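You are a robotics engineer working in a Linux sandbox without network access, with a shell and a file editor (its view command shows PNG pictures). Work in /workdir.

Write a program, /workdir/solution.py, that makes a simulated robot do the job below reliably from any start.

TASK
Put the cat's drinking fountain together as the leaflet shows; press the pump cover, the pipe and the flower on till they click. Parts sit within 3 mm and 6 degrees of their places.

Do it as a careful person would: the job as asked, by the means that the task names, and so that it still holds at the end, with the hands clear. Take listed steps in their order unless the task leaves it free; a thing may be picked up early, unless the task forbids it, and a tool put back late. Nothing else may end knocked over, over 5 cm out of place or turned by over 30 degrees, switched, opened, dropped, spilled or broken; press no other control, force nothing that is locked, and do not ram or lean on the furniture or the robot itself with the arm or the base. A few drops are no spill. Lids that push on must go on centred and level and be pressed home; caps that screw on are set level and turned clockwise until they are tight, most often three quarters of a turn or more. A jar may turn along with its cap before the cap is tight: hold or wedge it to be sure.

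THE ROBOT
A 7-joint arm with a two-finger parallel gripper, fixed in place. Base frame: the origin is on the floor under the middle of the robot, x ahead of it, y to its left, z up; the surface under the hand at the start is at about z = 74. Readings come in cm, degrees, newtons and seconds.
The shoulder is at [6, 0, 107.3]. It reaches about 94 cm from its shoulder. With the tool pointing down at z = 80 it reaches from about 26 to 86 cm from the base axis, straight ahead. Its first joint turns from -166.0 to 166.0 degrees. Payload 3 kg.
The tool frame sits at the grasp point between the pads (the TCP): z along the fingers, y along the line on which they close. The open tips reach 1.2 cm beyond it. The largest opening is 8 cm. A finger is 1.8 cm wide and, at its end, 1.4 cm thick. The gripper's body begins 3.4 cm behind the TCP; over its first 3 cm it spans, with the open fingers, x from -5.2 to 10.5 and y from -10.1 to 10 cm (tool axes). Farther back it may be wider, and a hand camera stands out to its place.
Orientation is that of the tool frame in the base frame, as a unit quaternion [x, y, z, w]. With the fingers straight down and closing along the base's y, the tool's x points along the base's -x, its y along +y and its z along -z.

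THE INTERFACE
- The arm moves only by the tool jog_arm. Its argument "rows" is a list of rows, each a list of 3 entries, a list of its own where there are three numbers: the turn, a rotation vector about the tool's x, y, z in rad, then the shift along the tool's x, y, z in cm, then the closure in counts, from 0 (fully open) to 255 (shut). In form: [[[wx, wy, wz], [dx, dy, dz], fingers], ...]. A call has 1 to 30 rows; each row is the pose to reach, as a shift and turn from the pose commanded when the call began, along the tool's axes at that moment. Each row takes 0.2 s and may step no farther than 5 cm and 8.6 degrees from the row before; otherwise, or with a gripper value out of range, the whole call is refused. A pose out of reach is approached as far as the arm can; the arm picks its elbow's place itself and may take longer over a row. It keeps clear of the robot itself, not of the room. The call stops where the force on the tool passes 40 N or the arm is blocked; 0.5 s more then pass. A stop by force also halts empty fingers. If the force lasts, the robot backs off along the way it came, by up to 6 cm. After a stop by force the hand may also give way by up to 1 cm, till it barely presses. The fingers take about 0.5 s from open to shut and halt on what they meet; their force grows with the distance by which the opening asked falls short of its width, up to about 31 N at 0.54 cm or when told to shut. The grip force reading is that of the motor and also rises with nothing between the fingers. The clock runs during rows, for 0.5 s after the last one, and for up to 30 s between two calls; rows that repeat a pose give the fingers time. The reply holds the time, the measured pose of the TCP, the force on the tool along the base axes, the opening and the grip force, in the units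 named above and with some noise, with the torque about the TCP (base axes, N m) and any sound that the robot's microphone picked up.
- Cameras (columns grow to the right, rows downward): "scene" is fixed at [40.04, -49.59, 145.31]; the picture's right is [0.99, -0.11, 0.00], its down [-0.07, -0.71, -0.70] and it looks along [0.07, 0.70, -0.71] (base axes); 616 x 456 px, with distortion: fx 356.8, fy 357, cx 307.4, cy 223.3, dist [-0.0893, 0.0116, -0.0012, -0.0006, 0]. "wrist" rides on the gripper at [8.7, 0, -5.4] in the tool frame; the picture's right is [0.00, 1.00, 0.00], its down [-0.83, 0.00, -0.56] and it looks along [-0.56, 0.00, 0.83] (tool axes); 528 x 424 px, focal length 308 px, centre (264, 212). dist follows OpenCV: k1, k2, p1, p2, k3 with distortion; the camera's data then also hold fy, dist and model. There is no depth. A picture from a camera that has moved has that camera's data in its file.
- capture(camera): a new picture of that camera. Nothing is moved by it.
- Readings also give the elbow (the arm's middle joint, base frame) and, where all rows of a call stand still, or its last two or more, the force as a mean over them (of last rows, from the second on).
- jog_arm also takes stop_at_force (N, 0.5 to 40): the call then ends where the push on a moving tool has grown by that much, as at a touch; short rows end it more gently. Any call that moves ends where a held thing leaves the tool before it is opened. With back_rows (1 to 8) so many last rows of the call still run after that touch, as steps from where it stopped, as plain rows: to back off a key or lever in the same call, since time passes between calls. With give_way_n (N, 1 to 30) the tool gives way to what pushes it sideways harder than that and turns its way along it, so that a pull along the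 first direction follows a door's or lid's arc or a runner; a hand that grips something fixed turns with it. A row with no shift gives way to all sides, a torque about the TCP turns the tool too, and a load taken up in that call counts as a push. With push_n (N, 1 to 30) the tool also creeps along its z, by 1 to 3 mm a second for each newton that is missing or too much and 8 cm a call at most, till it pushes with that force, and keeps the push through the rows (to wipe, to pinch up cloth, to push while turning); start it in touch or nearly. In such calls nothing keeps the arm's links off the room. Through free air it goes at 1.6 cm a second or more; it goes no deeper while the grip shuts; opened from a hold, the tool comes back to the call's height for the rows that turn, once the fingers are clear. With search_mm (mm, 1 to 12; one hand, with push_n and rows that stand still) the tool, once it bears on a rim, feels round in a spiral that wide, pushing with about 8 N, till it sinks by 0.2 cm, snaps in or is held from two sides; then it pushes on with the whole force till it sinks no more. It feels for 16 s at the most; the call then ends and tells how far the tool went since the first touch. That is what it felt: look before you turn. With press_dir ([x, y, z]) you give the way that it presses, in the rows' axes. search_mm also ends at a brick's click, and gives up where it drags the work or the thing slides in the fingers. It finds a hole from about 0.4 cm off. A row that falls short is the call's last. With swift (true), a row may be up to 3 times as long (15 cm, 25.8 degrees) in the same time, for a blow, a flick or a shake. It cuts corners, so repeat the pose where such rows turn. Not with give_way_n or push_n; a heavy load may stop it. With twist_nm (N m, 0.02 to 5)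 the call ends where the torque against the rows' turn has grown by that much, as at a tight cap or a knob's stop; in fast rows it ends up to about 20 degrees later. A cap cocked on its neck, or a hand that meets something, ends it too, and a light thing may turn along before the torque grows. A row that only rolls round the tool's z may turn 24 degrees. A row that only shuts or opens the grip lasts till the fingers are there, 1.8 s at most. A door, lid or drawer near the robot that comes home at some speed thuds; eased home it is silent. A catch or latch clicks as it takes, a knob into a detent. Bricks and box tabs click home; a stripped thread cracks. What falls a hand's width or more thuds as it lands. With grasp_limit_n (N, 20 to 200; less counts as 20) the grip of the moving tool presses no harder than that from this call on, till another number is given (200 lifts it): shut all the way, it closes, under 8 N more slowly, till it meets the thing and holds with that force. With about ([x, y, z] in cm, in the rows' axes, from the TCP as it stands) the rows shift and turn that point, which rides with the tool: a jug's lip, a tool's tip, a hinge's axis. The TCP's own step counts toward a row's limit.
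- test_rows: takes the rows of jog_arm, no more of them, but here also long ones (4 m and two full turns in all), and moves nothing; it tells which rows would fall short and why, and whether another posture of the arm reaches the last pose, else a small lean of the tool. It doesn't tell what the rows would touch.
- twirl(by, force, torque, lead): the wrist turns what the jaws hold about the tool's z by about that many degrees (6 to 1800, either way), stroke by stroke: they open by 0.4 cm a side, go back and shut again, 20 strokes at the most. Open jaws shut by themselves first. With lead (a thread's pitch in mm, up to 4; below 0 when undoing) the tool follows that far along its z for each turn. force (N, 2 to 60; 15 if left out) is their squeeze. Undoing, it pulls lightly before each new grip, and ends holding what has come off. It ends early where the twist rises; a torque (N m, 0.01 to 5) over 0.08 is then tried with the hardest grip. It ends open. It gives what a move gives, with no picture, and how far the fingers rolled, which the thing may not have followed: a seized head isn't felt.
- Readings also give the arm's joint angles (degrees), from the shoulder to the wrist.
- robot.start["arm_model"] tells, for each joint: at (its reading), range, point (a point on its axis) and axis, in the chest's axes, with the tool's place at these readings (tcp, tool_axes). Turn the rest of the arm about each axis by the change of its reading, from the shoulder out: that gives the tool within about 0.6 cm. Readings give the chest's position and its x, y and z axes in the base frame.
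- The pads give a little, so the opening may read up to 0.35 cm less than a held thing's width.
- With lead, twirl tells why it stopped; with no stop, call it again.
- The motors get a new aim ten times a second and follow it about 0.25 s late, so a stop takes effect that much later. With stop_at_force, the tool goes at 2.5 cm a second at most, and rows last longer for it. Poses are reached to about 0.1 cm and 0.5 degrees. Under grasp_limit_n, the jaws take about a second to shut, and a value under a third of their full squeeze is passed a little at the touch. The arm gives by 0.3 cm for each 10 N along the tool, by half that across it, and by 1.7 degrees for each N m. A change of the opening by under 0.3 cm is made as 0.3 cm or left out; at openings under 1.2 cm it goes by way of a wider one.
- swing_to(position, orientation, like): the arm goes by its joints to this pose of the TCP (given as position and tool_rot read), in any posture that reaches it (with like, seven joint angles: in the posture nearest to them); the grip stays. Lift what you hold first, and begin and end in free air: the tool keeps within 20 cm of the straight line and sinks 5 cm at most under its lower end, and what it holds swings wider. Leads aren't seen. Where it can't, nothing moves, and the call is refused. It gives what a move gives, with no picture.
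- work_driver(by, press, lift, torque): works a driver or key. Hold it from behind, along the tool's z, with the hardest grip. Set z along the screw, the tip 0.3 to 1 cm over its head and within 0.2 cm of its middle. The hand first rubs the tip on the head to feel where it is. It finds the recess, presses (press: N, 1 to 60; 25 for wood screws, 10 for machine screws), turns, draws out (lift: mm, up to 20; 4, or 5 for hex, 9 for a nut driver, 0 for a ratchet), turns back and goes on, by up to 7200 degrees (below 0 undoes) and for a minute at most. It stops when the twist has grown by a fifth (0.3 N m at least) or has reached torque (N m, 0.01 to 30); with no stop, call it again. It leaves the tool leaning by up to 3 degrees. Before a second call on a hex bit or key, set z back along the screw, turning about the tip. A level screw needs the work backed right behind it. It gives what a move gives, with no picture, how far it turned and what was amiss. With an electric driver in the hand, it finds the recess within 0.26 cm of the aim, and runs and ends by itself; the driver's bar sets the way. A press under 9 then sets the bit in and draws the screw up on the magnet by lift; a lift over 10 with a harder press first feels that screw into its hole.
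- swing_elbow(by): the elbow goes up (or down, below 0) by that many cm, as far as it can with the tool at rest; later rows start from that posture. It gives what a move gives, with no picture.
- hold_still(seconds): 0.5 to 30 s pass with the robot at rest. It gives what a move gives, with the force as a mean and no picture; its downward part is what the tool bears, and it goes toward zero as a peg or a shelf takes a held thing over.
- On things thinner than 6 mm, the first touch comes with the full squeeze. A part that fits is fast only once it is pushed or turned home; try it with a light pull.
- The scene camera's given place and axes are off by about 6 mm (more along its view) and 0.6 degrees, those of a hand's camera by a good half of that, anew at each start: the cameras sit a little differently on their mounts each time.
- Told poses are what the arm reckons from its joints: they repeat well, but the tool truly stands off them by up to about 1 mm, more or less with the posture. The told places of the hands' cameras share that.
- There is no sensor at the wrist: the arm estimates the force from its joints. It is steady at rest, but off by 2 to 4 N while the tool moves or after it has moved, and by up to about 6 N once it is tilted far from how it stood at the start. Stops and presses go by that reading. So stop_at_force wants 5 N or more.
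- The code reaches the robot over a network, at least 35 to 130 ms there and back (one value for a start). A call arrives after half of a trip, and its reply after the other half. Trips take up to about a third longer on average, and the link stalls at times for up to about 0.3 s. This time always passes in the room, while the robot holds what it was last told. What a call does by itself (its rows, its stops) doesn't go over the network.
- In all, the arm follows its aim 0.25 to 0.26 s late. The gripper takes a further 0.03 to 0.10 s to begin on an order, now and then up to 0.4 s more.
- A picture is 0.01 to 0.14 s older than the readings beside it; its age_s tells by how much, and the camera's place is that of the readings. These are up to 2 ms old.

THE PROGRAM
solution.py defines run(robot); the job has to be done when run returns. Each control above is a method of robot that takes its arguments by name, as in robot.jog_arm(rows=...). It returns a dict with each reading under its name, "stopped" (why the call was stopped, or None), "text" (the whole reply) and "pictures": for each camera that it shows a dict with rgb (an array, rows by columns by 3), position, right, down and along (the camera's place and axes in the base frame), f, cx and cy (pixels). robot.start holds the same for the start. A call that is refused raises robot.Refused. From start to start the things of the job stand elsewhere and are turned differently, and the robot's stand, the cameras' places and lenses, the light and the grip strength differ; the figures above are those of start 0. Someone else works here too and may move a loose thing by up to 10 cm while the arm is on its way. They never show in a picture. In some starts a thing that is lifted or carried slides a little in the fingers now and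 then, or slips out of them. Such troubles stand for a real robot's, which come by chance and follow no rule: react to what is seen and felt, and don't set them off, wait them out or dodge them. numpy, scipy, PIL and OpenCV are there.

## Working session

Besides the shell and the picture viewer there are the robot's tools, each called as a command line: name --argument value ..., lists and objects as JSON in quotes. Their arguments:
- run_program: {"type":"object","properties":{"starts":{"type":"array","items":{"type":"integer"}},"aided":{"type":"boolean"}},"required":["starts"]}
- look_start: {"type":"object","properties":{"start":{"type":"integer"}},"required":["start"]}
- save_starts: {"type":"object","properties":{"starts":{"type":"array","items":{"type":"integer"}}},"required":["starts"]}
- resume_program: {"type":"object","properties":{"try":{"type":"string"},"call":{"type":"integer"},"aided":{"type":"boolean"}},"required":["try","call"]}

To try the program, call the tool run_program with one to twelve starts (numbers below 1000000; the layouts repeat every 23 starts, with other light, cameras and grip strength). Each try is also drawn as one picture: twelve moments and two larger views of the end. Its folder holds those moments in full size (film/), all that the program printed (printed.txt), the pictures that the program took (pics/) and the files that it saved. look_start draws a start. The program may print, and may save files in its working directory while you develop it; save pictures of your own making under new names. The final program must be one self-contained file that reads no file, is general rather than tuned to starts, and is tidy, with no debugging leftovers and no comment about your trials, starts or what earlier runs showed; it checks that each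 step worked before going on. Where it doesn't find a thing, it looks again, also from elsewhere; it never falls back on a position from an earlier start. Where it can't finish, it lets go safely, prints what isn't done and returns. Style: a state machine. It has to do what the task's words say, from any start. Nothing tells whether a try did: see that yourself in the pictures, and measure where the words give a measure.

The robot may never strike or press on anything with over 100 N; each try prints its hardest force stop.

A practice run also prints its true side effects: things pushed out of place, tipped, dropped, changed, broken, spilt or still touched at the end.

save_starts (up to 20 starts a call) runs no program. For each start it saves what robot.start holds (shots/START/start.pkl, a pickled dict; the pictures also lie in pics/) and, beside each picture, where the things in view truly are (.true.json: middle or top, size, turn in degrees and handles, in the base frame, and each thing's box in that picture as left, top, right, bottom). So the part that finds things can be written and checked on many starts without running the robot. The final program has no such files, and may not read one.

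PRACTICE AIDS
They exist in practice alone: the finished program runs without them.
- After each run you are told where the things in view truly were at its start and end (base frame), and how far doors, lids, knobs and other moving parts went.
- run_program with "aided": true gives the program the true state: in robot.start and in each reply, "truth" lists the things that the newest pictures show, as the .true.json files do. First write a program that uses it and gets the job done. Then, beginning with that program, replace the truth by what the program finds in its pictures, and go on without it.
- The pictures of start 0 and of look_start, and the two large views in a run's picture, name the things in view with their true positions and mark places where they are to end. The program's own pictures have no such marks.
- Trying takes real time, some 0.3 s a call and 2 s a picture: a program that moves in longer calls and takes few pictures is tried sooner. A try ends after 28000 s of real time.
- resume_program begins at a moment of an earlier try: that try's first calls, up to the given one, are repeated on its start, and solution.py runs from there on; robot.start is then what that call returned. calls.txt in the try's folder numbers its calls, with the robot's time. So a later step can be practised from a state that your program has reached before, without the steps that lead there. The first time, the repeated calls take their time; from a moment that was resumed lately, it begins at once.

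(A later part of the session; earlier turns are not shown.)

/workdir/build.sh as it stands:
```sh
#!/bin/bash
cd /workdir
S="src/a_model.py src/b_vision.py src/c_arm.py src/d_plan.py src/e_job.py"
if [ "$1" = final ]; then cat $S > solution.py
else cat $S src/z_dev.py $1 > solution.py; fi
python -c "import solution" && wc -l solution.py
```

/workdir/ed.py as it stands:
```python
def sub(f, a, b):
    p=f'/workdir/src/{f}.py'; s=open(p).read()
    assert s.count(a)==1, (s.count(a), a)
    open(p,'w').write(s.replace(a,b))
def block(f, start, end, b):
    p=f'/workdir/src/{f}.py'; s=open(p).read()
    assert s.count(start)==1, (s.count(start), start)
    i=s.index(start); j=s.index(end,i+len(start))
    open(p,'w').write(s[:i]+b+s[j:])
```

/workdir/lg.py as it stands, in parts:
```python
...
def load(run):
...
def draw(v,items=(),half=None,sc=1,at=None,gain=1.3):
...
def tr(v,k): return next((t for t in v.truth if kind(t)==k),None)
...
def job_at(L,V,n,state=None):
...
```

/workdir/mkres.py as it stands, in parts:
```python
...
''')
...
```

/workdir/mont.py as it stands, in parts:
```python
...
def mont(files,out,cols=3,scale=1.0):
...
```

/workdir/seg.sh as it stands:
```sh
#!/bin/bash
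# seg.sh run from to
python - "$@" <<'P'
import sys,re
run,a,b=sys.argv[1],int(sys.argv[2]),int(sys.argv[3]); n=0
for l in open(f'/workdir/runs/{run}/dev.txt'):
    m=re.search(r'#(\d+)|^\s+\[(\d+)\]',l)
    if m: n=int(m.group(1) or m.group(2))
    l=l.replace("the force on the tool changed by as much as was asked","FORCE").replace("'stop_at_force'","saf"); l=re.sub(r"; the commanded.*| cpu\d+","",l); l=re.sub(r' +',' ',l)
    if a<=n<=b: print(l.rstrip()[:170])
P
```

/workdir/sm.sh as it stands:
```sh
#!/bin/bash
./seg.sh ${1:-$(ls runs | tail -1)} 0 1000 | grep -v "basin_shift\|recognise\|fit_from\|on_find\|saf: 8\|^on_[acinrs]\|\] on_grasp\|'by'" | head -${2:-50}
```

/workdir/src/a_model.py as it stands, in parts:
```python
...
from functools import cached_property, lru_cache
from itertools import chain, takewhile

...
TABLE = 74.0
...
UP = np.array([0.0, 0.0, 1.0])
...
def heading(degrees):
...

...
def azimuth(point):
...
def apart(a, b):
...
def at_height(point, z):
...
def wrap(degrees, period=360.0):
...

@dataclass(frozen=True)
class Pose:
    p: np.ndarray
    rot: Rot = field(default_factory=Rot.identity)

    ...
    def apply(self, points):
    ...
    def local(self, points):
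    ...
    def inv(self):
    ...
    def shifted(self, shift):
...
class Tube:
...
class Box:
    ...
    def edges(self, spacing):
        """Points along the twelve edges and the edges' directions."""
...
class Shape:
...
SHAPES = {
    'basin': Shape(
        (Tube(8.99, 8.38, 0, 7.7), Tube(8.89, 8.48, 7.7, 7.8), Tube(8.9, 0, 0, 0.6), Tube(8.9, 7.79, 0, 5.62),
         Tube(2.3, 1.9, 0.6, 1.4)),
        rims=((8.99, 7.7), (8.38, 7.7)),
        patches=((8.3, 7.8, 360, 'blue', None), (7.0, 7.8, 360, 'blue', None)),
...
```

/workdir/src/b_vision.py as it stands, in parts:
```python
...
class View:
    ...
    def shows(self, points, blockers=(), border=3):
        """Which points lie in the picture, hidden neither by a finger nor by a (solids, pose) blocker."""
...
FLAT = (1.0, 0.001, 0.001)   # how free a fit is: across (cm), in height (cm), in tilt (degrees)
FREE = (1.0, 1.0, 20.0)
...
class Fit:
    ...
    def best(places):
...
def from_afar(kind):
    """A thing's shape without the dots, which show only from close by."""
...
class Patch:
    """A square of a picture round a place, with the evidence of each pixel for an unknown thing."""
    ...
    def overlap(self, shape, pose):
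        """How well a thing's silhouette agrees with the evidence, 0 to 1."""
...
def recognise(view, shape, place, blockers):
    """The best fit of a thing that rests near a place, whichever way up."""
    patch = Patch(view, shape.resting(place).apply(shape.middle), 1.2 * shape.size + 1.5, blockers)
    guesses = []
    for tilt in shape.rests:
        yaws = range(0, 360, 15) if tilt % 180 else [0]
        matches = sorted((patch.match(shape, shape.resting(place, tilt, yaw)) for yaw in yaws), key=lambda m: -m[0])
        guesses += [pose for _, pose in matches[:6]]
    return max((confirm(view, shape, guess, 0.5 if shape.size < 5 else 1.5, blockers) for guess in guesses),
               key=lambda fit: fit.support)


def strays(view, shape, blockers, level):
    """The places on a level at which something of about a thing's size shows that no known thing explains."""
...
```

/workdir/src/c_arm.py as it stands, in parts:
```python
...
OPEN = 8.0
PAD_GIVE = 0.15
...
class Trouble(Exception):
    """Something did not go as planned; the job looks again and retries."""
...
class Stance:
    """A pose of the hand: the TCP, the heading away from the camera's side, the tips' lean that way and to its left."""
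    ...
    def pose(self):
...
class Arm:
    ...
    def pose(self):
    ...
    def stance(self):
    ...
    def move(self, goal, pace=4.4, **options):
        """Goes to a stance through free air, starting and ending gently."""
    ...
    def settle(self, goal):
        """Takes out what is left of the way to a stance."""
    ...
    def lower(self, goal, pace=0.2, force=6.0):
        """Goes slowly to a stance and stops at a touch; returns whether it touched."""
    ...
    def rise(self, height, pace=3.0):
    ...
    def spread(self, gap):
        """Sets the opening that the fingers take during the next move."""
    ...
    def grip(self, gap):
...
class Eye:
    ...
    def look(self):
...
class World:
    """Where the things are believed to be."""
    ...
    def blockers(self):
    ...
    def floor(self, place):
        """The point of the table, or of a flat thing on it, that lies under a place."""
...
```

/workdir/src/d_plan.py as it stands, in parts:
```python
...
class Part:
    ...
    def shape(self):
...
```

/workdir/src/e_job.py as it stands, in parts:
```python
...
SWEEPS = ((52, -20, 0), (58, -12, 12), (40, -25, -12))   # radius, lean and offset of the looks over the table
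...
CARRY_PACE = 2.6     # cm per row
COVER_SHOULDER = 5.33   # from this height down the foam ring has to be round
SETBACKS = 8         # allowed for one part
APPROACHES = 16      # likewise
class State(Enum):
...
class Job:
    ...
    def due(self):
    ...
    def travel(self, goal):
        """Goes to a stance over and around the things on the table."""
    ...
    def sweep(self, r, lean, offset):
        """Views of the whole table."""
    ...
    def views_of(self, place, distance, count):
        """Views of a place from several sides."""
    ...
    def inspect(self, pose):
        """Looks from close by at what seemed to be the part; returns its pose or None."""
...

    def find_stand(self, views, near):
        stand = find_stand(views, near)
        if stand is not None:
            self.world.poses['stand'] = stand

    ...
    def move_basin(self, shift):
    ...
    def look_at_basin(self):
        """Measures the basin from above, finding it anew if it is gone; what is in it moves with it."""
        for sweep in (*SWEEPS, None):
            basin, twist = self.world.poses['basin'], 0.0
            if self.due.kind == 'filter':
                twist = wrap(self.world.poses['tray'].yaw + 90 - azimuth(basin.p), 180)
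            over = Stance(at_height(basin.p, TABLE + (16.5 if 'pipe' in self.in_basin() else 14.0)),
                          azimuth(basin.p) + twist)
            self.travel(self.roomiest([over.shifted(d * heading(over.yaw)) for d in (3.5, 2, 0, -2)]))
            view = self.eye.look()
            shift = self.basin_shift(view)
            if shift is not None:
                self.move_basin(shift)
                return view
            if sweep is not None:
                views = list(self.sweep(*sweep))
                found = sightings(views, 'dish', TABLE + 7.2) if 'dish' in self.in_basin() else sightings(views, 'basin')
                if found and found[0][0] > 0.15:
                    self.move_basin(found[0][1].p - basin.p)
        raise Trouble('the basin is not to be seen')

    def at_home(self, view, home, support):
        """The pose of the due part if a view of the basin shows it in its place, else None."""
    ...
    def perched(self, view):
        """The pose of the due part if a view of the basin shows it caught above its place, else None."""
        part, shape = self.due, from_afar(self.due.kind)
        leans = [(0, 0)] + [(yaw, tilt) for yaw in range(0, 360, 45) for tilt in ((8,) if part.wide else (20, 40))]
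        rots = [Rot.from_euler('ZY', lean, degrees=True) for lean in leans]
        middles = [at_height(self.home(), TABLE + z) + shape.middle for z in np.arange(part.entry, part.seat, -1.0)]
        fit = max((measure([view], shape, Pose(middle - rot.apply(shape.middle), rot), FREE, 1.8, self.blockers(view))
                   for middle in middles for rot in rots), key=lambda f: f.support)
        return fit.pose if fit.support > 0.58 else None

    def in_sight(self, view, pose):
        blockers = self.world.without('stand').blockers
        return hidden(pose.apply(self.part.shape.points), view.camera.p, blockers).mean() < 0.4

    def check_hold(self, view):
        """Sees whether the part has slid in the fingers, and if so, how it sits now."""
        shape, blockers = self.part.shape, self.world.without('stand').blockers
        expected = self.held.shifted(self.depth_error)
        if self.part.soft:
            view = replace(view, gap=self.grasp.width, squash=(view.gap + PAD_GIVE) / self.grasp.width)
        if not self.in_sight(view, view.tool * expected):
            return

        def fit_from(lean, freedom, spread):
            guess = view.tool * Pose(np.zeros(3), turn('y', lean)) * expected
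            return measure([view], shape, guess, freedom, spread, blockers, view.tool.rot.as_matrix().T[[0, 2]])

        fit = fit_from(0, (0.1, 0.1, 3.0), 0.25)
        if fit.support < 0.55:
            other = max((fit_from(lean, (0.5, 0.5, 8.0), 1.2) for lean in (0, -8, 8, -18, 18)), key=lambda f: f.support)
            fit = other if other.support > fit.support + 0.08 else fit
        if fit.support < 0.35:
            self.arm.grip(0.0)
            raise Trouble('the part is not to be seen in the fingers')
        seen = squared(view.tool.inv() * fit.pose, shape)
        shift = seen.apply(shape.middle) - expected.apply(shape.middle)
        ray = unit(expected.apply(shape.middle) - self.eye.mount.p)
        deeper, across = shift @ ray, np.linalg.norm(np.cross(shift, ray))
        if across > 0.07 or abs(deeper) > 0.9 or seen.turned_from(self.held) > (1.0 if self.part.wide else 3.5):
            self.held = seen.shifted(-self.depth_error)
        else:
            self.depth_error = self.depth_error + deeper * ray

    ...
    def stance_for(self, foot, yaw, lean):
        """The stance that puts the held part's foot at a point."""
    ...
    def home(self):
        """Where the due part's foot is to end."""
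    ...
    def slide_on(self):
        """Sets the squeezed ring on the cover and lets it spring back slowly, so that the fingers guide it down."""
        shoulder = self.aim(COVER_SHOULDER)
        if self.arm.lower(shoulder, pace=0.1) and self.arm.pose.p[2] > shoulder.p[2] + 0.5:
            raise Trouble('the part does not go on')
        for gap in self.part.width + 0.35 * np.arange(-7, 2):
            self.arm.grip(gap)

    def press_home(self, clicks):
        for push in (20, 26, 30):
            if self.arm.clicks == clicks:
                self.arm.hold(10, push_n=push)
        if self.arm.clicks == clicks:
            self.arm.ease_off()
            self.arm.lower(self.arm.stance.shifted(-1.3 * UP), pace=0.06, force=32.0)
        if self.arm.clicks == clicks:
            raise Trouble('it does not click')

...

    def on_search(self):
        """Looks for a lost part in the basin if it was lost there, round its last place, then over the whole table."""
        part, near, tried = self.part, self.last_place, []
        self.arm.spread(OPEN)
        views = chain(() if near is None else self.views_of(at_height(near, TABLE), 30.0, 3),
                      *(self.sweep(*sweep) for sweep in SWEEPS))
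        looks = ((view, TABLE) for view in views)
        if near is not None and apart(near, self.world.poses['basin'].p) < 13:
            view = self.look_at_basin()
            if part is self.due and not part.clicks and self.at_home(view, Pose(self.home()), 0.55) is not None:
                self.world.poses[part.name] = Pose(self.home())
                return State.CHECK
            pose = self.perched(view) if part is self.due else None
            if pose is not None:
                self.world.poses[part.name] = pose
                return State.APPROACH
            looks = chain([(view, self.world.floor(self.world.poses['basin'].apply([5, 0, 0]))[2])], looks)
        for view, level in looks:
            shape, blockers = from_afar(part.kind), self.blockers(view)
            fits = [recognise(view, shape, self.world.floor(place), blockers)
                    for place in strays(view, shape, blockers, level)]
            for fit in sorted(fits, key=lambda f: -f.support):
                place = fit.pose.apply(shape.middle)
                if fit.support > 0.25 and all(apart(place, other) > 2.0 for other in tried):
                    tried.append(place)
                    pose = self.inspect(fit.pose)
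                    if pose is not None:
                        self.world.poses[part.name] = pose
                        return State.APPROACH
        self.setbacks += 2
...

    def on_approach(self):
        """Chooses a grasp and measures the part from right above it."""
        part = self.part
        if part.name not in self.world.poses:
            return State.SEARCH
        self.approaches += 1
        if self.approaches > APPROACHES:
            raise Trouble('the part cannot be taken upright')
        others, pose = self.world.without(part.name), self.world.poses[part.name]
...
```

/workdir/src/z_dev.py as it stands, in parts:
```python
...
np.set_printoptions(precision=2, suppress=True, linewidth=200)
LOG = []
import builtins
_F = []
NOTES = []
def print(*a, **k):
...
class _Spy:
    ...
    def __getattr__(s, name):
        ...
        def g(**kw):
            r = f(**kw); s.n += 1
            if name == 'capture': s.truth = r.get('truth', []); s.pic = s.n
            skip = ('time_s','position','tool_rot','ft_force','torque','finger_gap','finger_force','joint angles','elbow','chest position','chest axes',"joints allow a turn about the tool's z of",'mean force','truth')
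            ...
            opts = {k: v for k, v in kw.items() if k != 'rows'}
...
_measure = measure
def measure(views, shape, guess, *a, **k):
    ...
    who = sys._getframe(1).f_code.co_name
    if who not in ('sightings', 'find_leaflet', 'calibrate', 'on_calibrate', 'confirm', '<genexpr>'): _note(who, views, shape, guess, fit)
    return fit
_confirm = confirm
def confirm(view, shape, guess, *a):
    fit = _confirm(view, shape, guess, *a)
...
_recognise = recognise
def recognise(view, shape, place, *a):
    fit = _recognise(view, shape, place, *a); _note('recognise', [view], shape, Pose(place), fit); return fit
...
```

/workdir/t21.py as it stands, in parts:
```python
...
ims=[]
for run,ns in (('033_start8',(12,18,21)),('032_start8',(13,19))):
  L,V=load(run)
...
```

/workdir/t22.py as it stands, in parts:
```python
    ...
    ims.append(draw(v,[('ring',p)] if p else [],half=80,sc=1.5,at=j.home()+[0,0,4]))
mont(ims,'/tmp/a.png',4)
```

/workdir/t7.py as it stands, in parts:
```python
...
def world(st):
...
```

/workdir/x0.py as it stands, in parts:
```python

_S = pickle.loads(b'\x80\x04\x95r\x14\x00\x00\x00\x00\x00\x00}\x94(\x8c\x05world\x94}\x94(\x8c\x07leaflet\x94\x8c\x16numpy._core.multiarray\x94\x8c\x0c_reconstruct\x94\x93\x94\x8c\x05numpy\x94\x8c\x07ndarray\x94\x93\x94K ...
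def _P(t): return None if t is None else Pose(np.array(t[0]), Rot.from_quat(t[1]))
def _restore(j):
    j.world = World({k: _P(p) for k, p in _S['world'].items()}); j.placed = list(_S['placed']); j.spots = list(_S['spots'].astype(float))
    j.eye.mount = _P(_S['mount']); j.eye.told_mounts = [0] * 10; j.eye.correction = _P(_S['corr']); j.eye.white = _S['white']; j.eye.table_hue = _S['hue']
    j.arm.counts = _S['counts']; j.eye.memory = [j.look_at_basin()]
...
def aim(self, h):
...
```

```bash
cd /workdir && grep -n "on_approach cover\|on_approach ring" runs/028_start3/dev.txt runs/028_start23/dev.txt | head; python mkres.py 028_start23 $(grep -m1 "on_approach cover" runs/028_start23/dev.txt | sed -E 's/.*#([0-9]+).*/\1/'); cp x0.py xa2.py
cat > xrig.py <<'E'
SHAPES['tub'] = SHAPES['basin']; SHAPES['basin'] = Shape((Tube(0.1, 0, 0, 0.1),))
PARTS = tuple(replace(p, seat=0.0, entry=3.1) if p.soft else p for p in PARTS)
COVER_SHOULDER = 1.93; SETBACKS = 1000; APPROACHES = 1000
def _restore(j):
    j.world = World({k: _P(p) for k, p in _S['world'].items()}); j.placed = ['pump', 'impeller', 'cover']; j.spots = list(_S['spots'].astype(float))
    j.eye.mount = _P(_S['mount']); j.eye.told_mounts = [0] * 10; j.eye.correction = _P(_S['corr']); j.eye.white = _S['white']; j.eye.table_hue = _S['hue']
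    j.world.poses['tub'] = j.world.poses['basin']; j.world.poses['basin'] = j.world.poses['cover']
    j.look_at_basin(); return State.NEXT
Job.on_survey = _restore
def basin_shift(self, view):
    known = self.world.poses['cover']; fit = _measure([view], SHAPES['cover'], known, FLAT, 0.7, self.blockers(view, 'cover'))
    return fit.pose.p - known.p if fit.support > 0.6 and (self.held is None) else np.zeros(3)
Job.basin_shift = basin_shift
def look_at_basin(self):
    c = self.world.poses['cover'].p; over = Stance(at_height(c, TABLE + 10.6), azimuth(c))
    self.travel(over.shifted(0 * heading(over.yaw))); v = self.eye.look(); self.move_basin(self.basin_shift(v)); return v
Job.look_at_basin = look_at_basin
def on_carry(self):
    self.seat_yaw = azimuth(self.home()); self.arm.rise(2.0)
    self.travel(self.stance_for(at_height(self.home(), TABLE + 5), self.seat_yaw, 0.0)); return State.INSERT
Job.on_carry = on_carry
ROW = []
def show(self):
    v = self.eye.look(); r, c = ([t for t in v.truth if k in t['name']] for k in ('ring', 'cover'))
    if r: ROW.append(f"g{v.gap:.2f} t{r[0]['tilt']} {np.round(v.tool.rot.inv().apply(np.subtract(r[0]['centre'], c[0]['centre'] if c else self.home() + 1.5 * UP)), 1).tolist()}".replace(', ', ','))
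    return r[0]
def on_check(self):
    self.look_at_basin(); r = show(self); ok = r['centre'][2] < 75.25
    print('TRIAL', TRIALS.pop(0), 'OK' if ok else 'FAIL', ' | '.join(ROW)); ROW[:] = []
    if not TRIALS: return State.FINISH
    if ok: return State.APPROACH
    self.last_place = self.world.poses.pop('ring').p
    self.world.poses['ring'] = self.perched(self.eye.look()); return State.APPROACH
Job.on_check = on_check
def slide_on(self):
    name, ex, ey, *args = TRIALS[0]; arm = self.arm
    s = self.aim(COVER_SHOULDER); at = lambda y, z=0.0: s.shifted(s.pose.rot.apply([ex, ey + y, z]))
    globals()[name](self, arm, at, *args)
Job.slide_on = slide_on
def V0(self, arm, at):
    arm.move(at(0, -1.0)); arm.lower(at(0), pace=0.15); arm.settle(at(0)); show(self)
    for gap in 5.6 + 0.35 * np.arange(-7, 2): arm.grip(gap)
def V1(self, arm, at, g):
    arm.move(at(0, -1.0)); arm.lower(at(0), pace=0.15); arm.settle(at(0)); show(self)
    arm.grip(3.5); arm.move(at(0.5))
    for gap in g + 0.35 * np.arange(-5, 1): arm.grip(gap)
    show(self)
    arm.lower(at(-0.35), pace=0.04); show(self)
    arm.move(at(0)); arm.grip(g + 0.35)
E
(cat xa2.py xrig.py; echo "TRIALS=[('V1',ex,ey,g) for g in (5.6,5.75) for ex,ey in ((0,0),(0.25,0),(-0.25,0),(0.15,0.2),(-0.15,-0.2))]") > x0.py; ./build.sh x0.py
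```

```text
runs/028_start3/dev.txt:40:on_approach cover #81 t140 cpu11
runs/028_start3/dev.txt:59:on_approach ring #112 t185 cpu12
runs/028_start23/dev.txt:49:on_approach cover #101 t174 cpu11
runs/028_start23/dev.txt:67:on_approach ring #130 t224 cpu11
on_approach ['pump', 'impeller']
2128 solution.py
```

resume_program --try "028_start23" --call 101 --aided true

```text
start 23: the program did not end by itself; ended at 19914 s after 8818 calls; force stops 0; side effects: none; picture: runs/036_start23/film.png
truly, at the start (base frame, cm): fountain basin middle [54.6, 9.1, 77.9], turned -100.0 degrees; fountain pump middle [61.4, 59.8, 75.6], turned -137.0 degrees; pump impeller middle [72.3, 34.3, 75.6], turned 36.0 degrees; foam ring middle [37.7, 50.2, 75.1], turned -175.0 degrees; filter tray middle [58.4, -12.9, 75.0], turned 91.0 degrees; carbon filter middle [66.4, -28.5, 74.7], turned 6.0 degrees; carbon filter middle [79.3, -9.3, 74.7], turned 95.0 degrees; drinking dish middle [54.5, 30.5, 75.4], turned 84.0 degrees; pump cover middle [71.6, 8.1, 75.5], turned 102.0 degrees; riser pipe middle [71.0, 44.4, 77.7], turned -87.0 degrees; flower spout middle [45.5, -25.8, 75.2], turned 103.0 degrees
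truly, at the end (base frame, cm): fountain basin middle [54.6, 9.1, 77.9], turned -100.0 degrees; fountain pump middle [54.6, 9.1, 76.2], turned -173.0 degrees; pump impeller middle [54.6, 9.1, 77.2], turned 4.0 degrees; foam ring middle [70.0, 19.7, 76.2], turned -52.0 degrees; filter tray middle [58.4, -12.9, 75.0], turned 91.0 degrees; carbon filter middle [66.4, -28.5, 74.7], turned 6.0 degrees; drinking dish middle [54.5, 30.5, 75.4], turned 84.0 degrees; flower spout middle [45.5, -25.8, 75.2], turned 103.0 degrees; drying stand middle [67.5, 44.2, 75.1], turned -177.0 degrees
```

```bash
cd /workdir && grep TRIAL runs/$(ls runs | tail -1)/dev.txt; tail -5 runs/$(ls runs | tail -1)/dev.txt | cut -c1-200
```

```text
TRIAL ('V1', 0, 0, 5.6) FAIL g2.51 t1 [-0.2,-0.0,-1.5] | g5.55 t29 [-0.1,0.8,-0.8] | g5.55 t27 [-0.1,0.5,-0.7] | g8.02 t27 [-0.1,0.5,-0.7]
  [8810] recognise ring sup 0.35 d [0.04 0.17 2.8 ] tilt 90.0 tool [-8.22 -0.34 17.98] err [ 0.1  -0.39  0.6 ] ttilt 26
  [8810] recognise ring sup 0.00 d [-2.3   2.33  0.  ] tilt 0.0 tool [-42.55   2.81  14.66] err [-13.62  32.47  -1.1 ] ttilt 26
  [8810] recognise ring sup 0.00 d [-1.33  3.13  0.  ] tilt 0.0 tool [-43.52   5.67  14.49] err [-16.64  32.53  -1.1 ] ttilt 26
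  [8813] recognise ring sup 0.34 d [-0.52 -0.6   2.8 ] tilt 90.0 tool [-9.24 -0.36 17.76] err [-0.25  0.15  0.6 ] ttilt 26
  [8818] recognise ring sup 0.00 d [ 1.94 -1.6   0.  ] tilt 0.0 tool [-14.73 -36.77  28.88] err [ 0.42 -0.07 -1.1 ] ttilt 26
```

```bash
cd /workdir; du -sh runs/036_start23; df -h /workdir | tail -1; ./seg.sh 036_start23 14 110 | grep -v "recognise\|saf: 8" | head -50; ls runs/036_start23 runs/036_start23/pics | head -30 | tr '\n' ' '
```

```text
1003M	runs/036_start23
/dev/vda        252G  4.1G   78G   6% /
 [14] fit_from ring sup 0.80 d [0.05 0.04 0.04] tilt 0.7 tool [ 0.04 -0.02 1.66] err [-0.01 -0.01 -0.03] ttilt 1
on_insert ring #19 t210
 [22] fit_from ring sup 0.81 d [ 0.05 -0.02 0.05] tilt 1.1 tool [ 0.04 -0.03 1.66] err [-0.01 0.03 0.1 ] ttilt 1
 #26 t220 {saf: 6.0} [71.71, 8.11, 77.66] F[-0.6, 0.5, 0.7] gap 2.51 37.9 []
 #40 t241 {saf: 6.0} [71.77, 7.82, 77.59] F[-1.7, 1.3, 1.2] gap 5.55 0.1 []
TRIAL ('V1', 0, 0, 5.6) FAIL g2.51 t1 [-0.2,-0.0,-1.5] | g5.55 t29 [-0.1,0.8,-0.8] | g5.55 t27 [-0.1,0.5,-0.7] | g8.02 t27 [-0.1,0.5,-0.7]
on_approach ring #49 t248
 [51] on_find ring sup 0.94 d [-0.03 0.01 -0. ] tilt 27.1 tool [-8.02 -0.27 8.2 ] err [-0.08 0.03 0.01] ttilt 27
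on_grasp ring #51 t257 grasp [ 66.16 7.27 76.68 -73.02 -43. 0. ] n1
 [54] on_grasp ring sup 0.90 d [ 0.04 0. -0.01] tilt 27.1 tool [-1.19 -0.15 0.87] err [-0.05 0.03 -0. ] ttilt 27
 #57 t266 {} [71.56, 8.32, 78.34] F[-1.0, 4.4, 1.4] gap 5.66 1.5 ['stopped in row 5: the held thing left the tool
 [61] fit_from ring sup 0.81 d [-0.13 -0.04 0.01] tilt 25.7 tool [-1.19 -0.13 0.88] err [0.02 0.06 0.07] ttilt 27
on_set_down ring #61 t271
 #68 t292 {'by': 30} [69.96, 20.0, 79.36] F[1.2, 0.7, -3.1] gap 5.24 36.0 ['out of reach, approached as far as the arm can: row 1']
 [69] fit_from ring sup 0.68 d [ 0.15 -0. -0.26] tilt 13.1 tool [-1.39 -0.14 1.06] err [-0.04 0.05 -0.22] ttilt 16
 #71 t297 {saf: 6.0} [70.05, 19.97, 77.17] F[-0.7, -0.6, -1.0] gap 5.24 36.1 ["stopped in row 12: FORCE
on_approach ring #73 t300
 [75] on_find ring sup 0.21 d [ 0.74 -0.37 -0. ] tilt 0.0 tool [-0.72 -0.29 11.76] err [ 0.82 -0.34 -1.1 ] ttilt 26
on_search ring #75 t306
 [77] at_home ring sup 0.09 d [ 0.7 0.28 -0.18] tilt 0.0 tool [-0.81 0.24 10.8 ] err [ 2.3 -11.43 -1.28] ttilt 26
 [79] on_find ring sup 0.27 d [ 0.54 -0.09 0. ] tilt 0.0 tool [-2.76 -0.25 11.54] err [ 0.46 -0.04 -1.1 ] ttilt 26
 [81] on_find ring sup 0.36 d [-0.3 0.41 -0. ] tilt 0.0 tool [-2.78 0.23 11.54] err [-0.38 0.46 -1.1 ] ttilt 26
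 [97] on_find ring sup 0.10 d [-0.82 0.1 -0. ] tilt 90.0 tool [-3. -0.08 9.17] err [-24.13 61.4 0.6 ] ttilt 26
 #104 t381 {'by': 30} [45.12, 77.88, 85.33] F[0.8, 3.5, 0.9] gap 8.02 0.0 ['out of reach, approached as far as the arm can: row 1']
 [105] on_find ring sup 0.03 d [ 1.1 -1.22 -0. ] tilt 90.0 tool [-1.23 2.54 9.11] err [-22.21 60.08 0.6 ] ttilt 26
runs/036_start23: calls.txt dev.txt film film.png pics printed.txt solution.py  runs/036_start23/pics: 1001_wrist.json 1001_wrist.png 1004_wrist.json 1004_wrist.png 1006_wrist.json 1006_wrist.png 1008_wrist.json 1008_wrist.png 1016_wrist.json 1016_wrist.png 1021_wrist.json 1021_wrist.png 1023_wrist.json 1023_wrist.png 1025_wrist.json 1025_wrist.png 1029_wrist.json 1029_wrist.png 1031_wrist.json 1031_wrist.png 
```

```bash
cd /workdir && rm -rf runs/036_start23/pics && python - <<'E'
from ed import *
sub('z_dev', "            r = f(**kw); s.n += 1\n", "            if s.n > CAP: raise RuntimeError('call cap')\n            r = f(**kw); s.n += 1\n")
sub('z_dev', "LOG = []\n", "LOG = []\nCAP = 900\n")
E
cat > t23.py <<'E'
from lg import *
ims=[]
for run,ns in (('033_start8',(21,26,28,30,32,34,36,38,40,42)),('032_start8',(22,25)),('034_start8',(21,79)),('035_start8',(21,))):
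  L,V=load(run)
  for n in ns:
    if n not in V: n=min(V,key=lambda k:abs(k-n))
    v=V[n]; out=[]
    for add in (0.0,0.15,0.3):
        w=replace(v,squash=(v.gap+add)/5.6,gap=5.6); w.n=n
        g=v.tool*v.held
        if g.p[2]<79.6: g=Pose(at_height(g.p,79.3))
        f=measure([w],SHAPES['ring'],g,FLAT,0.3)
        out.append(f"{f.support:.2f} {(v.tool.inv()*f.pose).p[:2]}")
        if add==0.15: ring=f.pose; ww=w
    hw=v.gap/2+0.15; hz=v.held.p[2]
    box=[((Box((-2.8,-hw,hz-2.2),(2.8,hw,hz)),),v.tool)]
    c=measure([v],SHAPES['cover'],v.world.poses['cover'],FLAT,0.25,box)
    p=measure([v],SHAPES['pump'],v.world.poses['pump'],FLAT,0.25,box+[(SHAPES['cover'].solids,c.pose)])
    print(run[:3],n,v.gap,*out,'| cover %.2f'%c.support,v.tool.local(c.pose.p)[:2],'was',v.tool.local(v.world.poses['cover'].p)[:2],'pump %.2f'%p.support,v.tool.local(p.pose.p)[:2])
    if n in (21,26,36) and run[:3]=='033': ims+=[draw(v,[('cover',c.pose,box)],half=130,sc=1.25,at=v.tool.apply([0,0,2.2]))]
mont(ims,'/tmp/a.png',3)
E
python t23.py
```

```text
033 21 2.46 0.49 [0.09 0.15] 0.67 [0.06 0.07] 0.50 [0.03 0.14] | cover 0.82 [ 0.07 -0.06] was [ 0.07 -0.04] pump 0.67 [ 0.13 -0.04]
033 26 2.46 0.40 [0.05 0.18] 0.60 [0.02 0.08] 0.51 [-0.04  0.12] | cover 0.99 [-0.01 -0.01] was [-0.02 -0.01] pump 0.65 [ 0.06 -0.  ]
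033 28 3.0 0.47 [0.06 0.11] 0.65 [0.02 0.07] 0.45 [-0.02  0.14] | cover 0.99 [-0.   -0.01] was [-0.   -0.02] pump 0.61 [ 0.06 -0.  ]
033 30 3.28 0.49 [0.06 0.1 ] 0.62 [0.02 0.05] 0.42 [-0.02  0.05] | cover 0.99 [-0.   -0.02] was [-0.01 -0.03] pump 0.62 [ 0.06 -0.01]
033 32 3.67 0.61 [0.03 0.03] 0.55 [-0.01  0.05] 0.35 [-0.02 -0.02] | cover 0.99 [-0.   -0.02] was [-0.   -0.02] pump 0.63 [ 0.06 -0.01]
033 34 3.94 0.44 [0.05 0.08] 0.63 [0.03 0.03] 0.47 [-0.01  0.06] | cover 0.99 [-0.   -0.02] was [-0.   -0.02] pump 0.63 [ 0.06 -0.01]
033 36 4.17 0.39 [0.04 0.03] 0.65 [0.03 0.03] 0.53 [-0.01  0.07] | cover 0.99 [-0.   -0.01] was [-0.01 -0.01] pump 0.64 [ 0.06 -0.  ]
033 38 4.56 0.44 [0.05 0.08] 0.64 [0.04 0.02] 0.62 [-0.01  0.  ] | cover 0.99 [-0.01 -0.01] was [-0.01 -0.02] pump 0.64 [ 0.06 -0.  ]
033 40 4.91 0.55 [0.11 0.05] 0.61 [0.09 0.02] 0.50 [0.07 0.1 ] | cover 0.99 [ 0.01 -0.06] was [-0.   -0.02] pump 0.54 [ 0.19 -0.16]
033 42 5.23 0.43 [0.32 0.02] 0.35 [0.38 0.13] 0.33 [0.36 0.17] | cover 0.95 [ 0.05 -0.04] was [-0.   -0.02] pump 0.57 [ 0.11 -0.04]
032 22 2.42 0.55 [ 0.02 -0.03] 0.77 [0.02 0.04] 0.62 [0.   0.02] | cover 0.85 [0.05 0.07] was [0.07 0.07] pump 0.60 [0.12 0.07]
032 25 2.42 0.49 [-0.04 -0.07] 0.71 [-0.04  0.02] 0.70 [-0.07  0.04] | cover 0.99 [0.03 0.02] was [0.02 0.04] pump 0.57 [0.07 0.08]
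034 21 2.46 0.43 [0.19 0.1 ] 0.68 [0.17 0.05] 0.48 [0.14 0.1 ] | cover 0.85 [-0.26 -0.04] was [-0.27 -0.03] pump 0.64 [-0.19 -0.04]
034 79 2.46 0.41 [-0.06  0.07] 0.66 [-0.08  0.04] 0.42 [-0.12  0.05] | cover 0.83 [-0.05 -0.37] was [-0.02 -0.36] pump 0.62 [ 0.01 -0.35]
035 21 2.5 0.54 [0.06 0.13] 0.65 [0.03 0.12] 0.47 [0.01 0.18] | cover 0.78 [ 0.02 -0.38] was [ 0.01 -0.37] pump 0.66 [ 0.07 -0.41]
```

View /tmp/a.png

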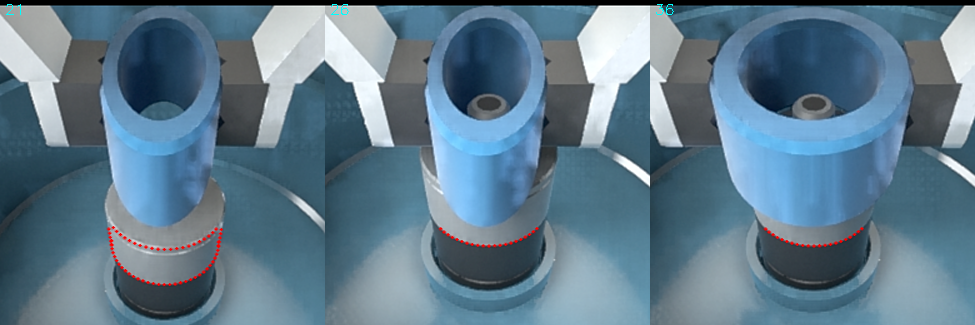

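```bash
cd /workdir && python - <<'E'
from ed import *
block('e_job', "        for gap in self.part.width + 0.35 * np.arange(-7, 2):", "    def press_home", """        gaps = part.width + 0.35 * np.arange(-7, 2)
        for gap in gaps[:4]:
            arm.grip(gap)
        view = self.eye.look()
        ring = measure([self.unsquashed(view)], part.shape, Pose(at_height(self.home(), TABLE + COVER_SHOULDER)))
        if ring.support > 0.4:
            arm.settle(arm.stance.shifted((self.home() - ring.pose.p) * [1, 1, 0]))
        self.spring(gaps)

    def spring(self, gaps):
        for gap in gaps[4:]:
            self.arm.grip(gap)

""")
sub('e_job', """        shoulder = self.aim(COVER_SHOULDER)
        if self.arm.lower(shoulder, pace=0.1) and self.arm.pose.p[2] > shoulder.p[2] + 0.5:""", """        part, arm, shoulder = self.part, self.arm, self.aim(COVER_SHOULDER)
        if arm.lower(shoulder, pace=0.1) and arm.pose.p[2] > shoulder.p[2] + 0.5:""")
sub('e_job', "COVER_SHOULDER = 5.33 ", "COVER_SHOULDER = 5.3 ")
sub('e_job', """        if self.part.soft:
            view = replace(view, gap=self.grasp.width, squash=(view.gap + PAD_GIVE) / self.grasp.width)
""", """        if self.part.soft:
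            view = self.unsquashed(view)
""")
sub('e_job', """    def check_hold(self, view):
""", """    def unsquashed(self, view):
        \"\"\"The view in a space that is stretched so far that the soft part in the fingers has its own shape.\"\"\"
        return replace(view, gap=self.grasp.width, squash=(view.gap + PAD_GIVE) / self.grasp.width)

    def check_hold(self, view):
""")
E
cat > t22.py <<'E'
from lg import *
import lg
ims=[]
for run,n,sn in (('035_start8',100,98),('035_start8',167,165),('035_start8',238,235),('035_start8',294,292)):
    L,V=load(run); sn=max(e[2] for e in L if e[0]=='state' and e[2]<n); j=job_at(L,V,sn); j.world.poses.pop('ring',None); j.held=None
    v=V[n]; t=time.time()
    _m=lg.measure; best=[]
    def m2(*a,**k):
        f=_m(*a,**k); best.append(f); return f
    lg.measure=m2; p=j.perched(v); lg.measure=_m; T=tr(v,'ring'); best.sort(key=lambda f:-f.support)
    print(run,n,[(round(f.support,2),f.pose.apply([0,0,1.1]),round(f.pose.tilt)) for f in best[:3]],T and (T['centre'],T['tilt']))
    ims.append(draw(v,[('ring',best[0].pose)],half=80,sc=1.5,at=j.home()+[0,0,4]))
mont(ims,'/tmp/a.png',4)
E
python t22.py
```

```text
035_start8 100 [(0.47, array([58.5 , 14.53, 79.49]), 43), (0.43, array([58.5 , 14.5 , 79.54]), 44), (0.4, array([57.99, 14.71, 80.86]), 46)] ([58.3, 14.4, 79.4], 49)
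035_start8 167 [(0.52, array([58.37, 14.49, 79.41]), 48), (0.46, array([58.45, 14.51, 79.59]), 44), (0.43, array([58.51, 14.5 , 79.54]), 44)] ([58.3, 14.4, 79.4], 49)
035_start8 238 [(0.65, array([58.34, 14.48, 79.47]), 48), (0.46, array([58.49, 14.52, 79.54]), 44), (0.46, array([58.49, 14.52, 79.53]), 44)] ([58.3, 14.4, 79.4], 49)
035_start8 294 [(0.91, array([57.37, 13.64, 79.55]), 31), (0.91, array([57.37, 13.64, 79.55]), 31), (0.61, array([57.81, 14.13, 77.1 ]), 25)] ([57.3, 13.6, 79.5], 31)
```

View /tmp/a.png

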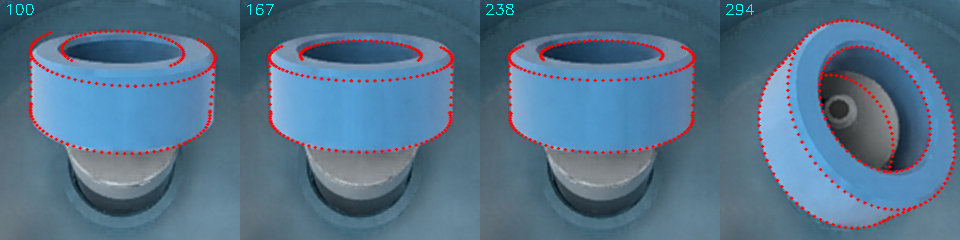

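```bash
cd /workdir && python - <<'E'
from ed import *
block('e_job', "        leans = [(0, 0)]", "    def in_sight", """        blockers, tilts = self.blockers(view), (8,) if part.wide else (22, 45)
        rots = Rot.from_euler('ZY', [(0, 0), *product(range(0, 360, 45), tilts)], degrees=True)
        middles = [at_height(self.home(), TABLE + z) + shape.middle for z in np.arange(part.entry, part.seat, -1.0)]
        fits = [measure([view], shape, Pose(middle - rot.apply(shape.middle), rot), FREE, 1.8, blockers)
                for middle, rot in product(middles, rots)]
        fit = max(measure([view], shape, fit.pose, FREE, 0.0, blockers) for fit in sorted(fits)[-4:])
        return fit.pose if fit.support > 0.58 and stands_out(view, shape, fit.pose, blockers) > 0.4 else None

""")
sub('a_model', "import chain, takewhile", "import chain, product, takewhile")
sub('b_vision', """@dataclass
class Fit:
    pose: Pose
""", """@dataclass(order=True)
class Fit:
    pose: Pose = field(compare=False)
""")
block('b_vision', "def confirm(view", "def recognise", '''def stands_out(view, shape, pose, blockers):
    """How well a thing's silhouette agrees with what the known things leave unexplained, 0 to 1."""
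    centre = pose.apply(shape.middle)
    if not view.shows(centre[None], border=0)[0]:
        return 0.0
    return Patch(view, centre, 1.2 * shape.size + 1, blockers).overlap(shape, pose)


def confirm(view, shape, guess, spread, blockers):
    """Measures a resting thing; the support counts its silhouette as well as its edges."""
    fit = measure([view], shape, guess, spread=spread, blockers=blockers)
    return Fit(fit.pose, fit.support * stands_out(view, shape, fit.pose, blockers))


''')
sub('b_vision', """    return max((confirm(view, shape, guess, 0.5 if shape.size < 5 else 1.5, blockers) for guess in guesses),
               key=lambda fit: fit.support)""", """    return max(confirm(view, shape, guess, 0.5 if shape.size < 5 else 1.5, blockers) for guess in guesses)""")
sub('e_job', "other = max((fit_from(lean, (0.5, 0.5, 8.0), 1.2) for lean in (0, -8, 8, -18, 18)), key=lambda f: f.support)", "other = max(fit_from(lean, (0.5, 0.5, 8.0), 1.2) for lean in (0, -8, 8, -18, 18))")
sub('e_job', "sorted(fits, key=lambda f: -f.support)", "sorted(fits, reverse=True)")
sub('e_job', "    def look_at_basin(self):", "    def look_at_basin(self, side=0.0):")
sub('e_job', """            basin, twist = self.world.poses['basin'], 0.0
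            if self.due.kind == 'filter':
                twist = wrap(self.world.poses['tray'].yaw + 90 - azimuth(basin.p), 180)""", """            basin, twist = self.world.poses['basin'], side
            if self.due.kind == 'filter':
                twist = wrap(self.world.poses['tray'].yaw + 90 + side - azimuth(basin.p), 180)""")
block('e_job', "    def on_search(self):", "    def on_approach", '''    def on_search(self):
        """Looks for a lost part in the basin if it was lost there, round its last place, then over the whole table."""
        part, near, tried = self.part, self.last_place, []
        self.arm.spread(OPEN)
        sides = (0.0, 90.0) if near is not None and apart(near, self.world.poses['basin'].p) < 13 else ()
        views = chain(() if near is None else self.views_of(at_height(near, TABLE), 30.0, 3),
                      *(self.sweep(*sweep) for sweep in SWEEPS))
        for view, of_basin in chain(((self.look_at_basin(side), True) for side in sides), ((v, False) for v in views)):
            pose, level = None, TABLE
            if of_basin and part is self.due:
                if not part.clicks and self.at_home(view, Pose(self.home()), 0.55) is not None:
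                    self.world.poses[part.name] = Pose(self.home())
                    return State.CHECK
                pose, level = self.perched(view), self.world.floor(self.world.poses['basin'].apply([5, 0, 0]))[2]
            pose = pose or self.follow_up(view, level, tried)
            if pose is not None:
                self.world.poses[part.name] = pose
                return State.APPROACH
        self.setbacks += 2
        raise Trouble('the part is nowhere to be seen')

''')
sub('e_job', "    def find_stand(self, views, near):", '''    def follow_up(self, view, level, tried):
        """Inspects whatever in a view looks like the part and has not been tried; returns its pose or None."""
        shape, blockers = from_afar(self.part.kind), self.blockers(view)
        fits = [recognise(view, shape, self.world.floor(place), blockers)
                for place in strays(view, shape, blockers, level)]
        for fit in sorted(fits, reverse=True):
            place = fit.pose.apply(shape.middle)
            if fit.support > 0.25 and all(apart(place, other) > 2.0 for other in tried):
                tried.append(place)
                pose = self.inspect(fit.pose)
                if pose is not None:
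                    return pose
        return None

    def find_stand(self, views, near):''')
sub('z_dev', "'confirm', '<genexpr>')", "'confirm', '<genexpr>', 'perched')")
E
cat > xb.py <<'E'
CAP = 420
ROW = []
def show(self):
    v = self.eye.look(); r, c = ([t for t in v.truth if k in t['name']] for k in ('ring', 'cover'))
    if r: ROW.append(f"g{v.gap:.2f} t{r[0]['tilt']} {np.round(v.tool.rot.inv().apply(np.subtract(r[0]['centre'], at_height(self.home(), 80.4))), 1).tolist()}".replace(', ', ','))
    return v
def spring(self, gaps):
    name, ex, ey = TRIALS.pop(0) if TRIALS else ('V0', 0, 0); arm = self.arm; s = arm.stance
    at = lambda y, z=0.0, x=0.0: s.shifted(s.pose.rot.apply([ex + x, ey + y, z]))
    arm.settle(at(0)); v = show(self)
    f = _measure([self.unsquashed(v)], self.part.shape, Pose(at_height(self.home(), 79.3)))
    ROW.append(f'seen {v.tool.rot.inv().apply(f.pose.p - self.home())[:2]} {f.support:.2f}')
    globals()[name](self, arm, at, gaps[4:]); show(self)
    print('TRIAL', name, ex, ey, ' | '.join(ROW)); ROW[:] = []
Job.spring = spring
def V0(self, arm, at, gaps):
    for g in gaps: arm.grip(g); show(self)
def V2(self, arm, at, gaps):
    arm.lower(at(0, 1.0), pace=0.1, force=12); show(self)
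    for g in gaps[:-1]: arm.grip(g); show(self)
    for y in (-0.25, 0.25, 0): arm.lower(at(y, 1.0), pace=0.05); show(self)
    arm.grip(gaps[-1])
_next = Job.on_next
Job.on_next = lambda self: State.FINISH if 'ring' in self.placed else _next(self)
E
(cat xa.py xb.py; echo "TRIALS=[('V2',0.25,0),('V2',0,0.25),('V0',-0.15,0),('V0',0,0.15),('V0',0.1,0)]") > x0.py; ./build.sh x0.py; sed -i 's/\\|^on_\[acinrs\]/\\|at_home\\|^on_[acinrs]/' sm.sh; sed -i 's/\[:170\]/[:(400 if "TRIAL" in l else 170)]/' seg.sh
```

```text
2127 solution.py
```

resume_program --try "029_start8" --call 162 --aided true

```text
start 8: the program ran to its end; ended at 695 s after 302 calls; force stops 0; side effects: none; picture: runs/037_start8/film.png
truly, at the start (base frame, cm): fountain basin middle [57.1, 14.1, 77.9], turned -84.0 degrees; fountain pump middle [68.8, 59.6, 75.6], turned 60.0 degrees; pump impeller middle [66.6, 48.5, 75.6], turned -128.0 degrees; foam ring middle [50.7, 61.3, 75.1], turned -53.0 degrees; filter tray middle [52.5, -7.5, 75.0], turned 12.0 degrees; carbon filter middle [67.0, -10.9, 74.7], turned -82.0 degrees; carbon filter middle [77.9, -8.9, 74.7], turned 58.0 degrees; drinking dish middle [52.9, 35.5, 75.4], turned -77.0 degrees; pump cover middle [76.3, -25.9, 75.5], turned 91.0 degrees; riser pipe middle [58.7, 52.9, 77.7], turned -76.0 degrees; flower spout middle [55.7, -22.3, 75.2], turned -82.0 degrees; leaflet middle [78.5, 23.2, 87.3], turned -79.0 degrees
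truly, at the end (base frame, cm): fountain basin middle [57.1, 14.1, 77.9], turned -84.0 degrees; foam ring middle [57.1, 14.1, 76.5], turned -14.0 degrees; filter tray middle [52.5, -7.5, 75.0], turned 12.0 degrees; carbon filter middle [67.0, -10.9, 74.7], turned -82.0 degrees; carbon filter middle [77.9, -8.9, 74.7], turned 58.0 degrees; drinking dish middle [52.9, 35.5, 75.4], turned -77.0 degrees; pump cover middle [57.1, 14.0, 79.0], turned 136.0 degrees; riser pipe middle [58.7, 52.9, 77.7], turned -76.0 degrees; flower spout middle [55.7, -22.3, 75.2], turned -82.0 degrees; leaflet middle [78.5, 23.2, 87.3], turned -79.0 degrees
#55 ring: the part is not in its place | #72 ring: the part has slid in the fingers | #138 ring: the part is not in its place | #211 ring: the part is not in its place | #284 ring: the part is not in its place | #297 ring: the fingers closed to 0.0 cm | #302 Not done: pipe, tray, filter 1, filter 2, dish, flower
```

```bash
cd /workdir && ./sm.sh
```

```text
on_grasp ring #4 t273 grasp [75.87 53.93 75.75 19.95 0. 0. ] n0
 #22 t306 {saf: 6.0} [56.98, 14.13, 81.08] F[-0.8, -1.0, 3.0] gap 2.46 41.6 []
 [27] slide_on ring sup 0.72 d [ 0.13 0.06 -0. ] tilt 0.0 tool [-0.26 0.02 1.77] err [ 0.07 0.04 -0. ] ttilt 0
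 #28 t314 {} [56.93, 14.11, 81.06] F[-0.9, -0.5, 2.3] gap 4.17 0.0 ['stopped in row 1: the held thing left the tool
 #34 t321 {saf: 12} [56.72, 14.08, 80.56] F[0.0, 0.3, 1.3] gap 4.25 2.2 ["stopped in row 11: FORCE
 #44 t330 {saf: 6.0} [56.72, 13.78, 80.14] F[-1.0, 0.4, 1.9] gap 5.62 0.7 []
 #46 t333 {saf: 6.0} [56.59, 14.27, 80.08] F[0.5, -2.2, 2.6] gap 5.62 0.2 []
 #48 t336 {saf: 6.0} [56.66, 14.09, 80.08] F[-1.0, -1.3, 1.1] gap 5.62 0.1 []
TRIAL V2 0.25 0 g4.29 t0 [0.3,-0.0,0.0] | seen [ 0.2 -0.02] 0.56 | g4.25 t0 [0.2,-0.0,0.0] | g4.56 t0 [0.2,-0.0,0.0] | g4.91 t3 [0.2,-0.0,0.1] | g5.23 t7 [0.3,-0.0,0.3] | g5.62 t17 [0.3,-0.0,1.0] | g5.62 t17 [0.3,-0.2,1.0] | g5.62 t15 [0.2,0.1,1.0] | g5.62 t15 [0.2,0.1,1.1] | g5.93 t15 [0.2,0.1,1.1]
ring: the part is not in its place
on_grasp ring #60 t351 grasp [52.91 15.54 80.05 -0.09 0. 0. ] n0
 #66 t359 {} [56.98, 14.18, 81.23] F[-2.2, 1.2, 1.7] gap 5.3 1.1 ['stopped in row 4: the held thing left the tool
ring: the part has slid in the fingers
 #80 t383 {saf: 6.0} [40.01, 21.98, 76.0] F[-0.7, 0.0, 3.4] gap 2.46 41.1 []
on_grasp ring #87 t394 grasp [ 40.36 33.32 75.75 -15.12 0. 0. ] n0
 #107 t424 {saf: 6.0} [57.26, 14.23, 81.03] F[0.3, 0.1, 3.5] gap 2.5 44.0 []
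 [112] slide_on ring sup 0.40 d [ 0.63 0.19 -0. ] tilt 0.0 tool [-0.56 0.02 1.72] err [ 0.2 0.1 -0.1] ttilt 8
 #117 t437 {saf: 12} [57.14, 14.48, 80.23] F[-0.4, -1.1, 4.0] gap 4.25 3.4 []
 #127 t446 {saf: 6.0} [57.27, 14.25, 80.09] F[-1.1, 1.3, 3.9] gap 5.42 8.2 []
 #129 t449 {saf: 6.0} [57.14, 14.57, 80.05] F[0.6, -0.8, 5.0] gap 5.42 7.1 []
 #131 t452 {saf: 6.0} [57.12, 14.56, 79.91] F[-1.0, -0.7, 0.5] gap 5.58 1.6 []
TRIAL V2 0 0.25 g4.25 t4 [-0.5,0.3,-0.0] | seen [-0.65 0.24] 0.42 | g4.25 t5 [-0.4,0.3,-0.0] | g4.37 t4 [-0.4,0.3,-0.0] | g4.64 t13 [-0.5,0.3,-0.1] | g5.23 t20 [-0.6,0.2,0.3] | g5.50 t34 [-0.6,0.2,0.7] | g5.42 t35 [-0.7,0.0,0.6] | g5.42 t36 [-0.6,0.3,0.6] | g5.58 t43 [-0.8,0.3,0.8] | g5.97 t46 [-1.0,0.4,1.0]
ring: the part is not in its place
on_grasp ring #143 t467 grasp [54.3 15.96 80.01 17.91 -8. 0. ] n1
 #151 t479 {} [58.25, 14.9, 80.0] F[-0.3, -0.3, 1.8] gap 5.23 0.6 ['stopped in row 3: the held thing left the tool
 #162 t501 {saf: 6.0} [36.1, 25.95, 75.84] F[-2.1, -3.2, 7.2] gap 2.46 40.6 []
on_grasp ring #168 t512 grasp [39.78 41.12 75.75 0.13 0. 0. ] n0
 #189 t543 {saf: 6.0} [57.26, 14.2, 81.06] F[-0.3, -0.7, 2.9] gap 2.46 40.1 []
 [194] slide_on ring sup 0.68 d [-0.02 0. 0. ] tilt 0.0 tool [0.09 0.03 1.73] err [0.05 0.08 0. ] ttilt 0
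TRIAL V0 -0.15 0 g4.25 t0 [-0.1,-0.0,0.0] | seen [-0.18 0.02] 0.64 | g4.60 t0 [-0.1,-0.0,0.0] | g4.91 t7 [-0.1,-0.0,0.1] | g5.23 t12 [-0.2,-0.0,0.3] | g5.62 t23 [-0.2,-0.0,0.9] | g5.93 t23 [-0.2,-0.0,0.9] | g5.93 t23 [-0.2,-0.0,0.9]
ring: the part is not in its place
on_grasp ring #216 t571 grasp [53.46 15.45 80.19 -1.9 0. 0. ] n1
 #232 t602 {saf: 6.0} [36.04, 26.02, 75.99] F[-1.3, -2.6, 4.9] gap 2.46 40.8 []
on_grasp ring #236 t610 grasp [39.78 41.28 75.75 -0.18 0. 0. ] n0
 #257 t642 {saf: 6.0} [57.23, 14.23, 81.09] F[-1.4, -0.3, 5.0] gap 2.46 41.1 []
 [262] slide_on ring sup 0.64 d [0.04 0.09 0. ] tilt 0.0 tool [-0.05 0.02 1.67] err [0.04 0.08 0. ] ttilt 0
TRIAL V0 0 0.15 g4.21 t0 [0.1,0.1,-0.0] | seen [0. 0.19] 0.68 | g4.56 t2 [0.1,0.1,0.1] | g4.88 t4 [0.1,0.1,0.1] | g5.23 t12 [0.1,0.1,0.4] | g5.54 t14 [0.1,0.0,1.2] | g5.93 t14 [0.1,0.0,1.2] | g5.93 t14 [0.1,0.0,1.2]
ring: the part is not in its place
on_grasp ring #289 t676 grasp [53.01 15.44 79.93 -0.12 0. 0. ] n0
ring: the fingers closed to 0.0 cm
on_finish ring #301 t692
Not done: pipe, tray, filter 1, filter 2, dish, flower
corr [-0.04 0.06 0.58] [ 0.15 -0.34 -0.07] white [-0.02 -0. ] [ 0.29 -0.39]
```

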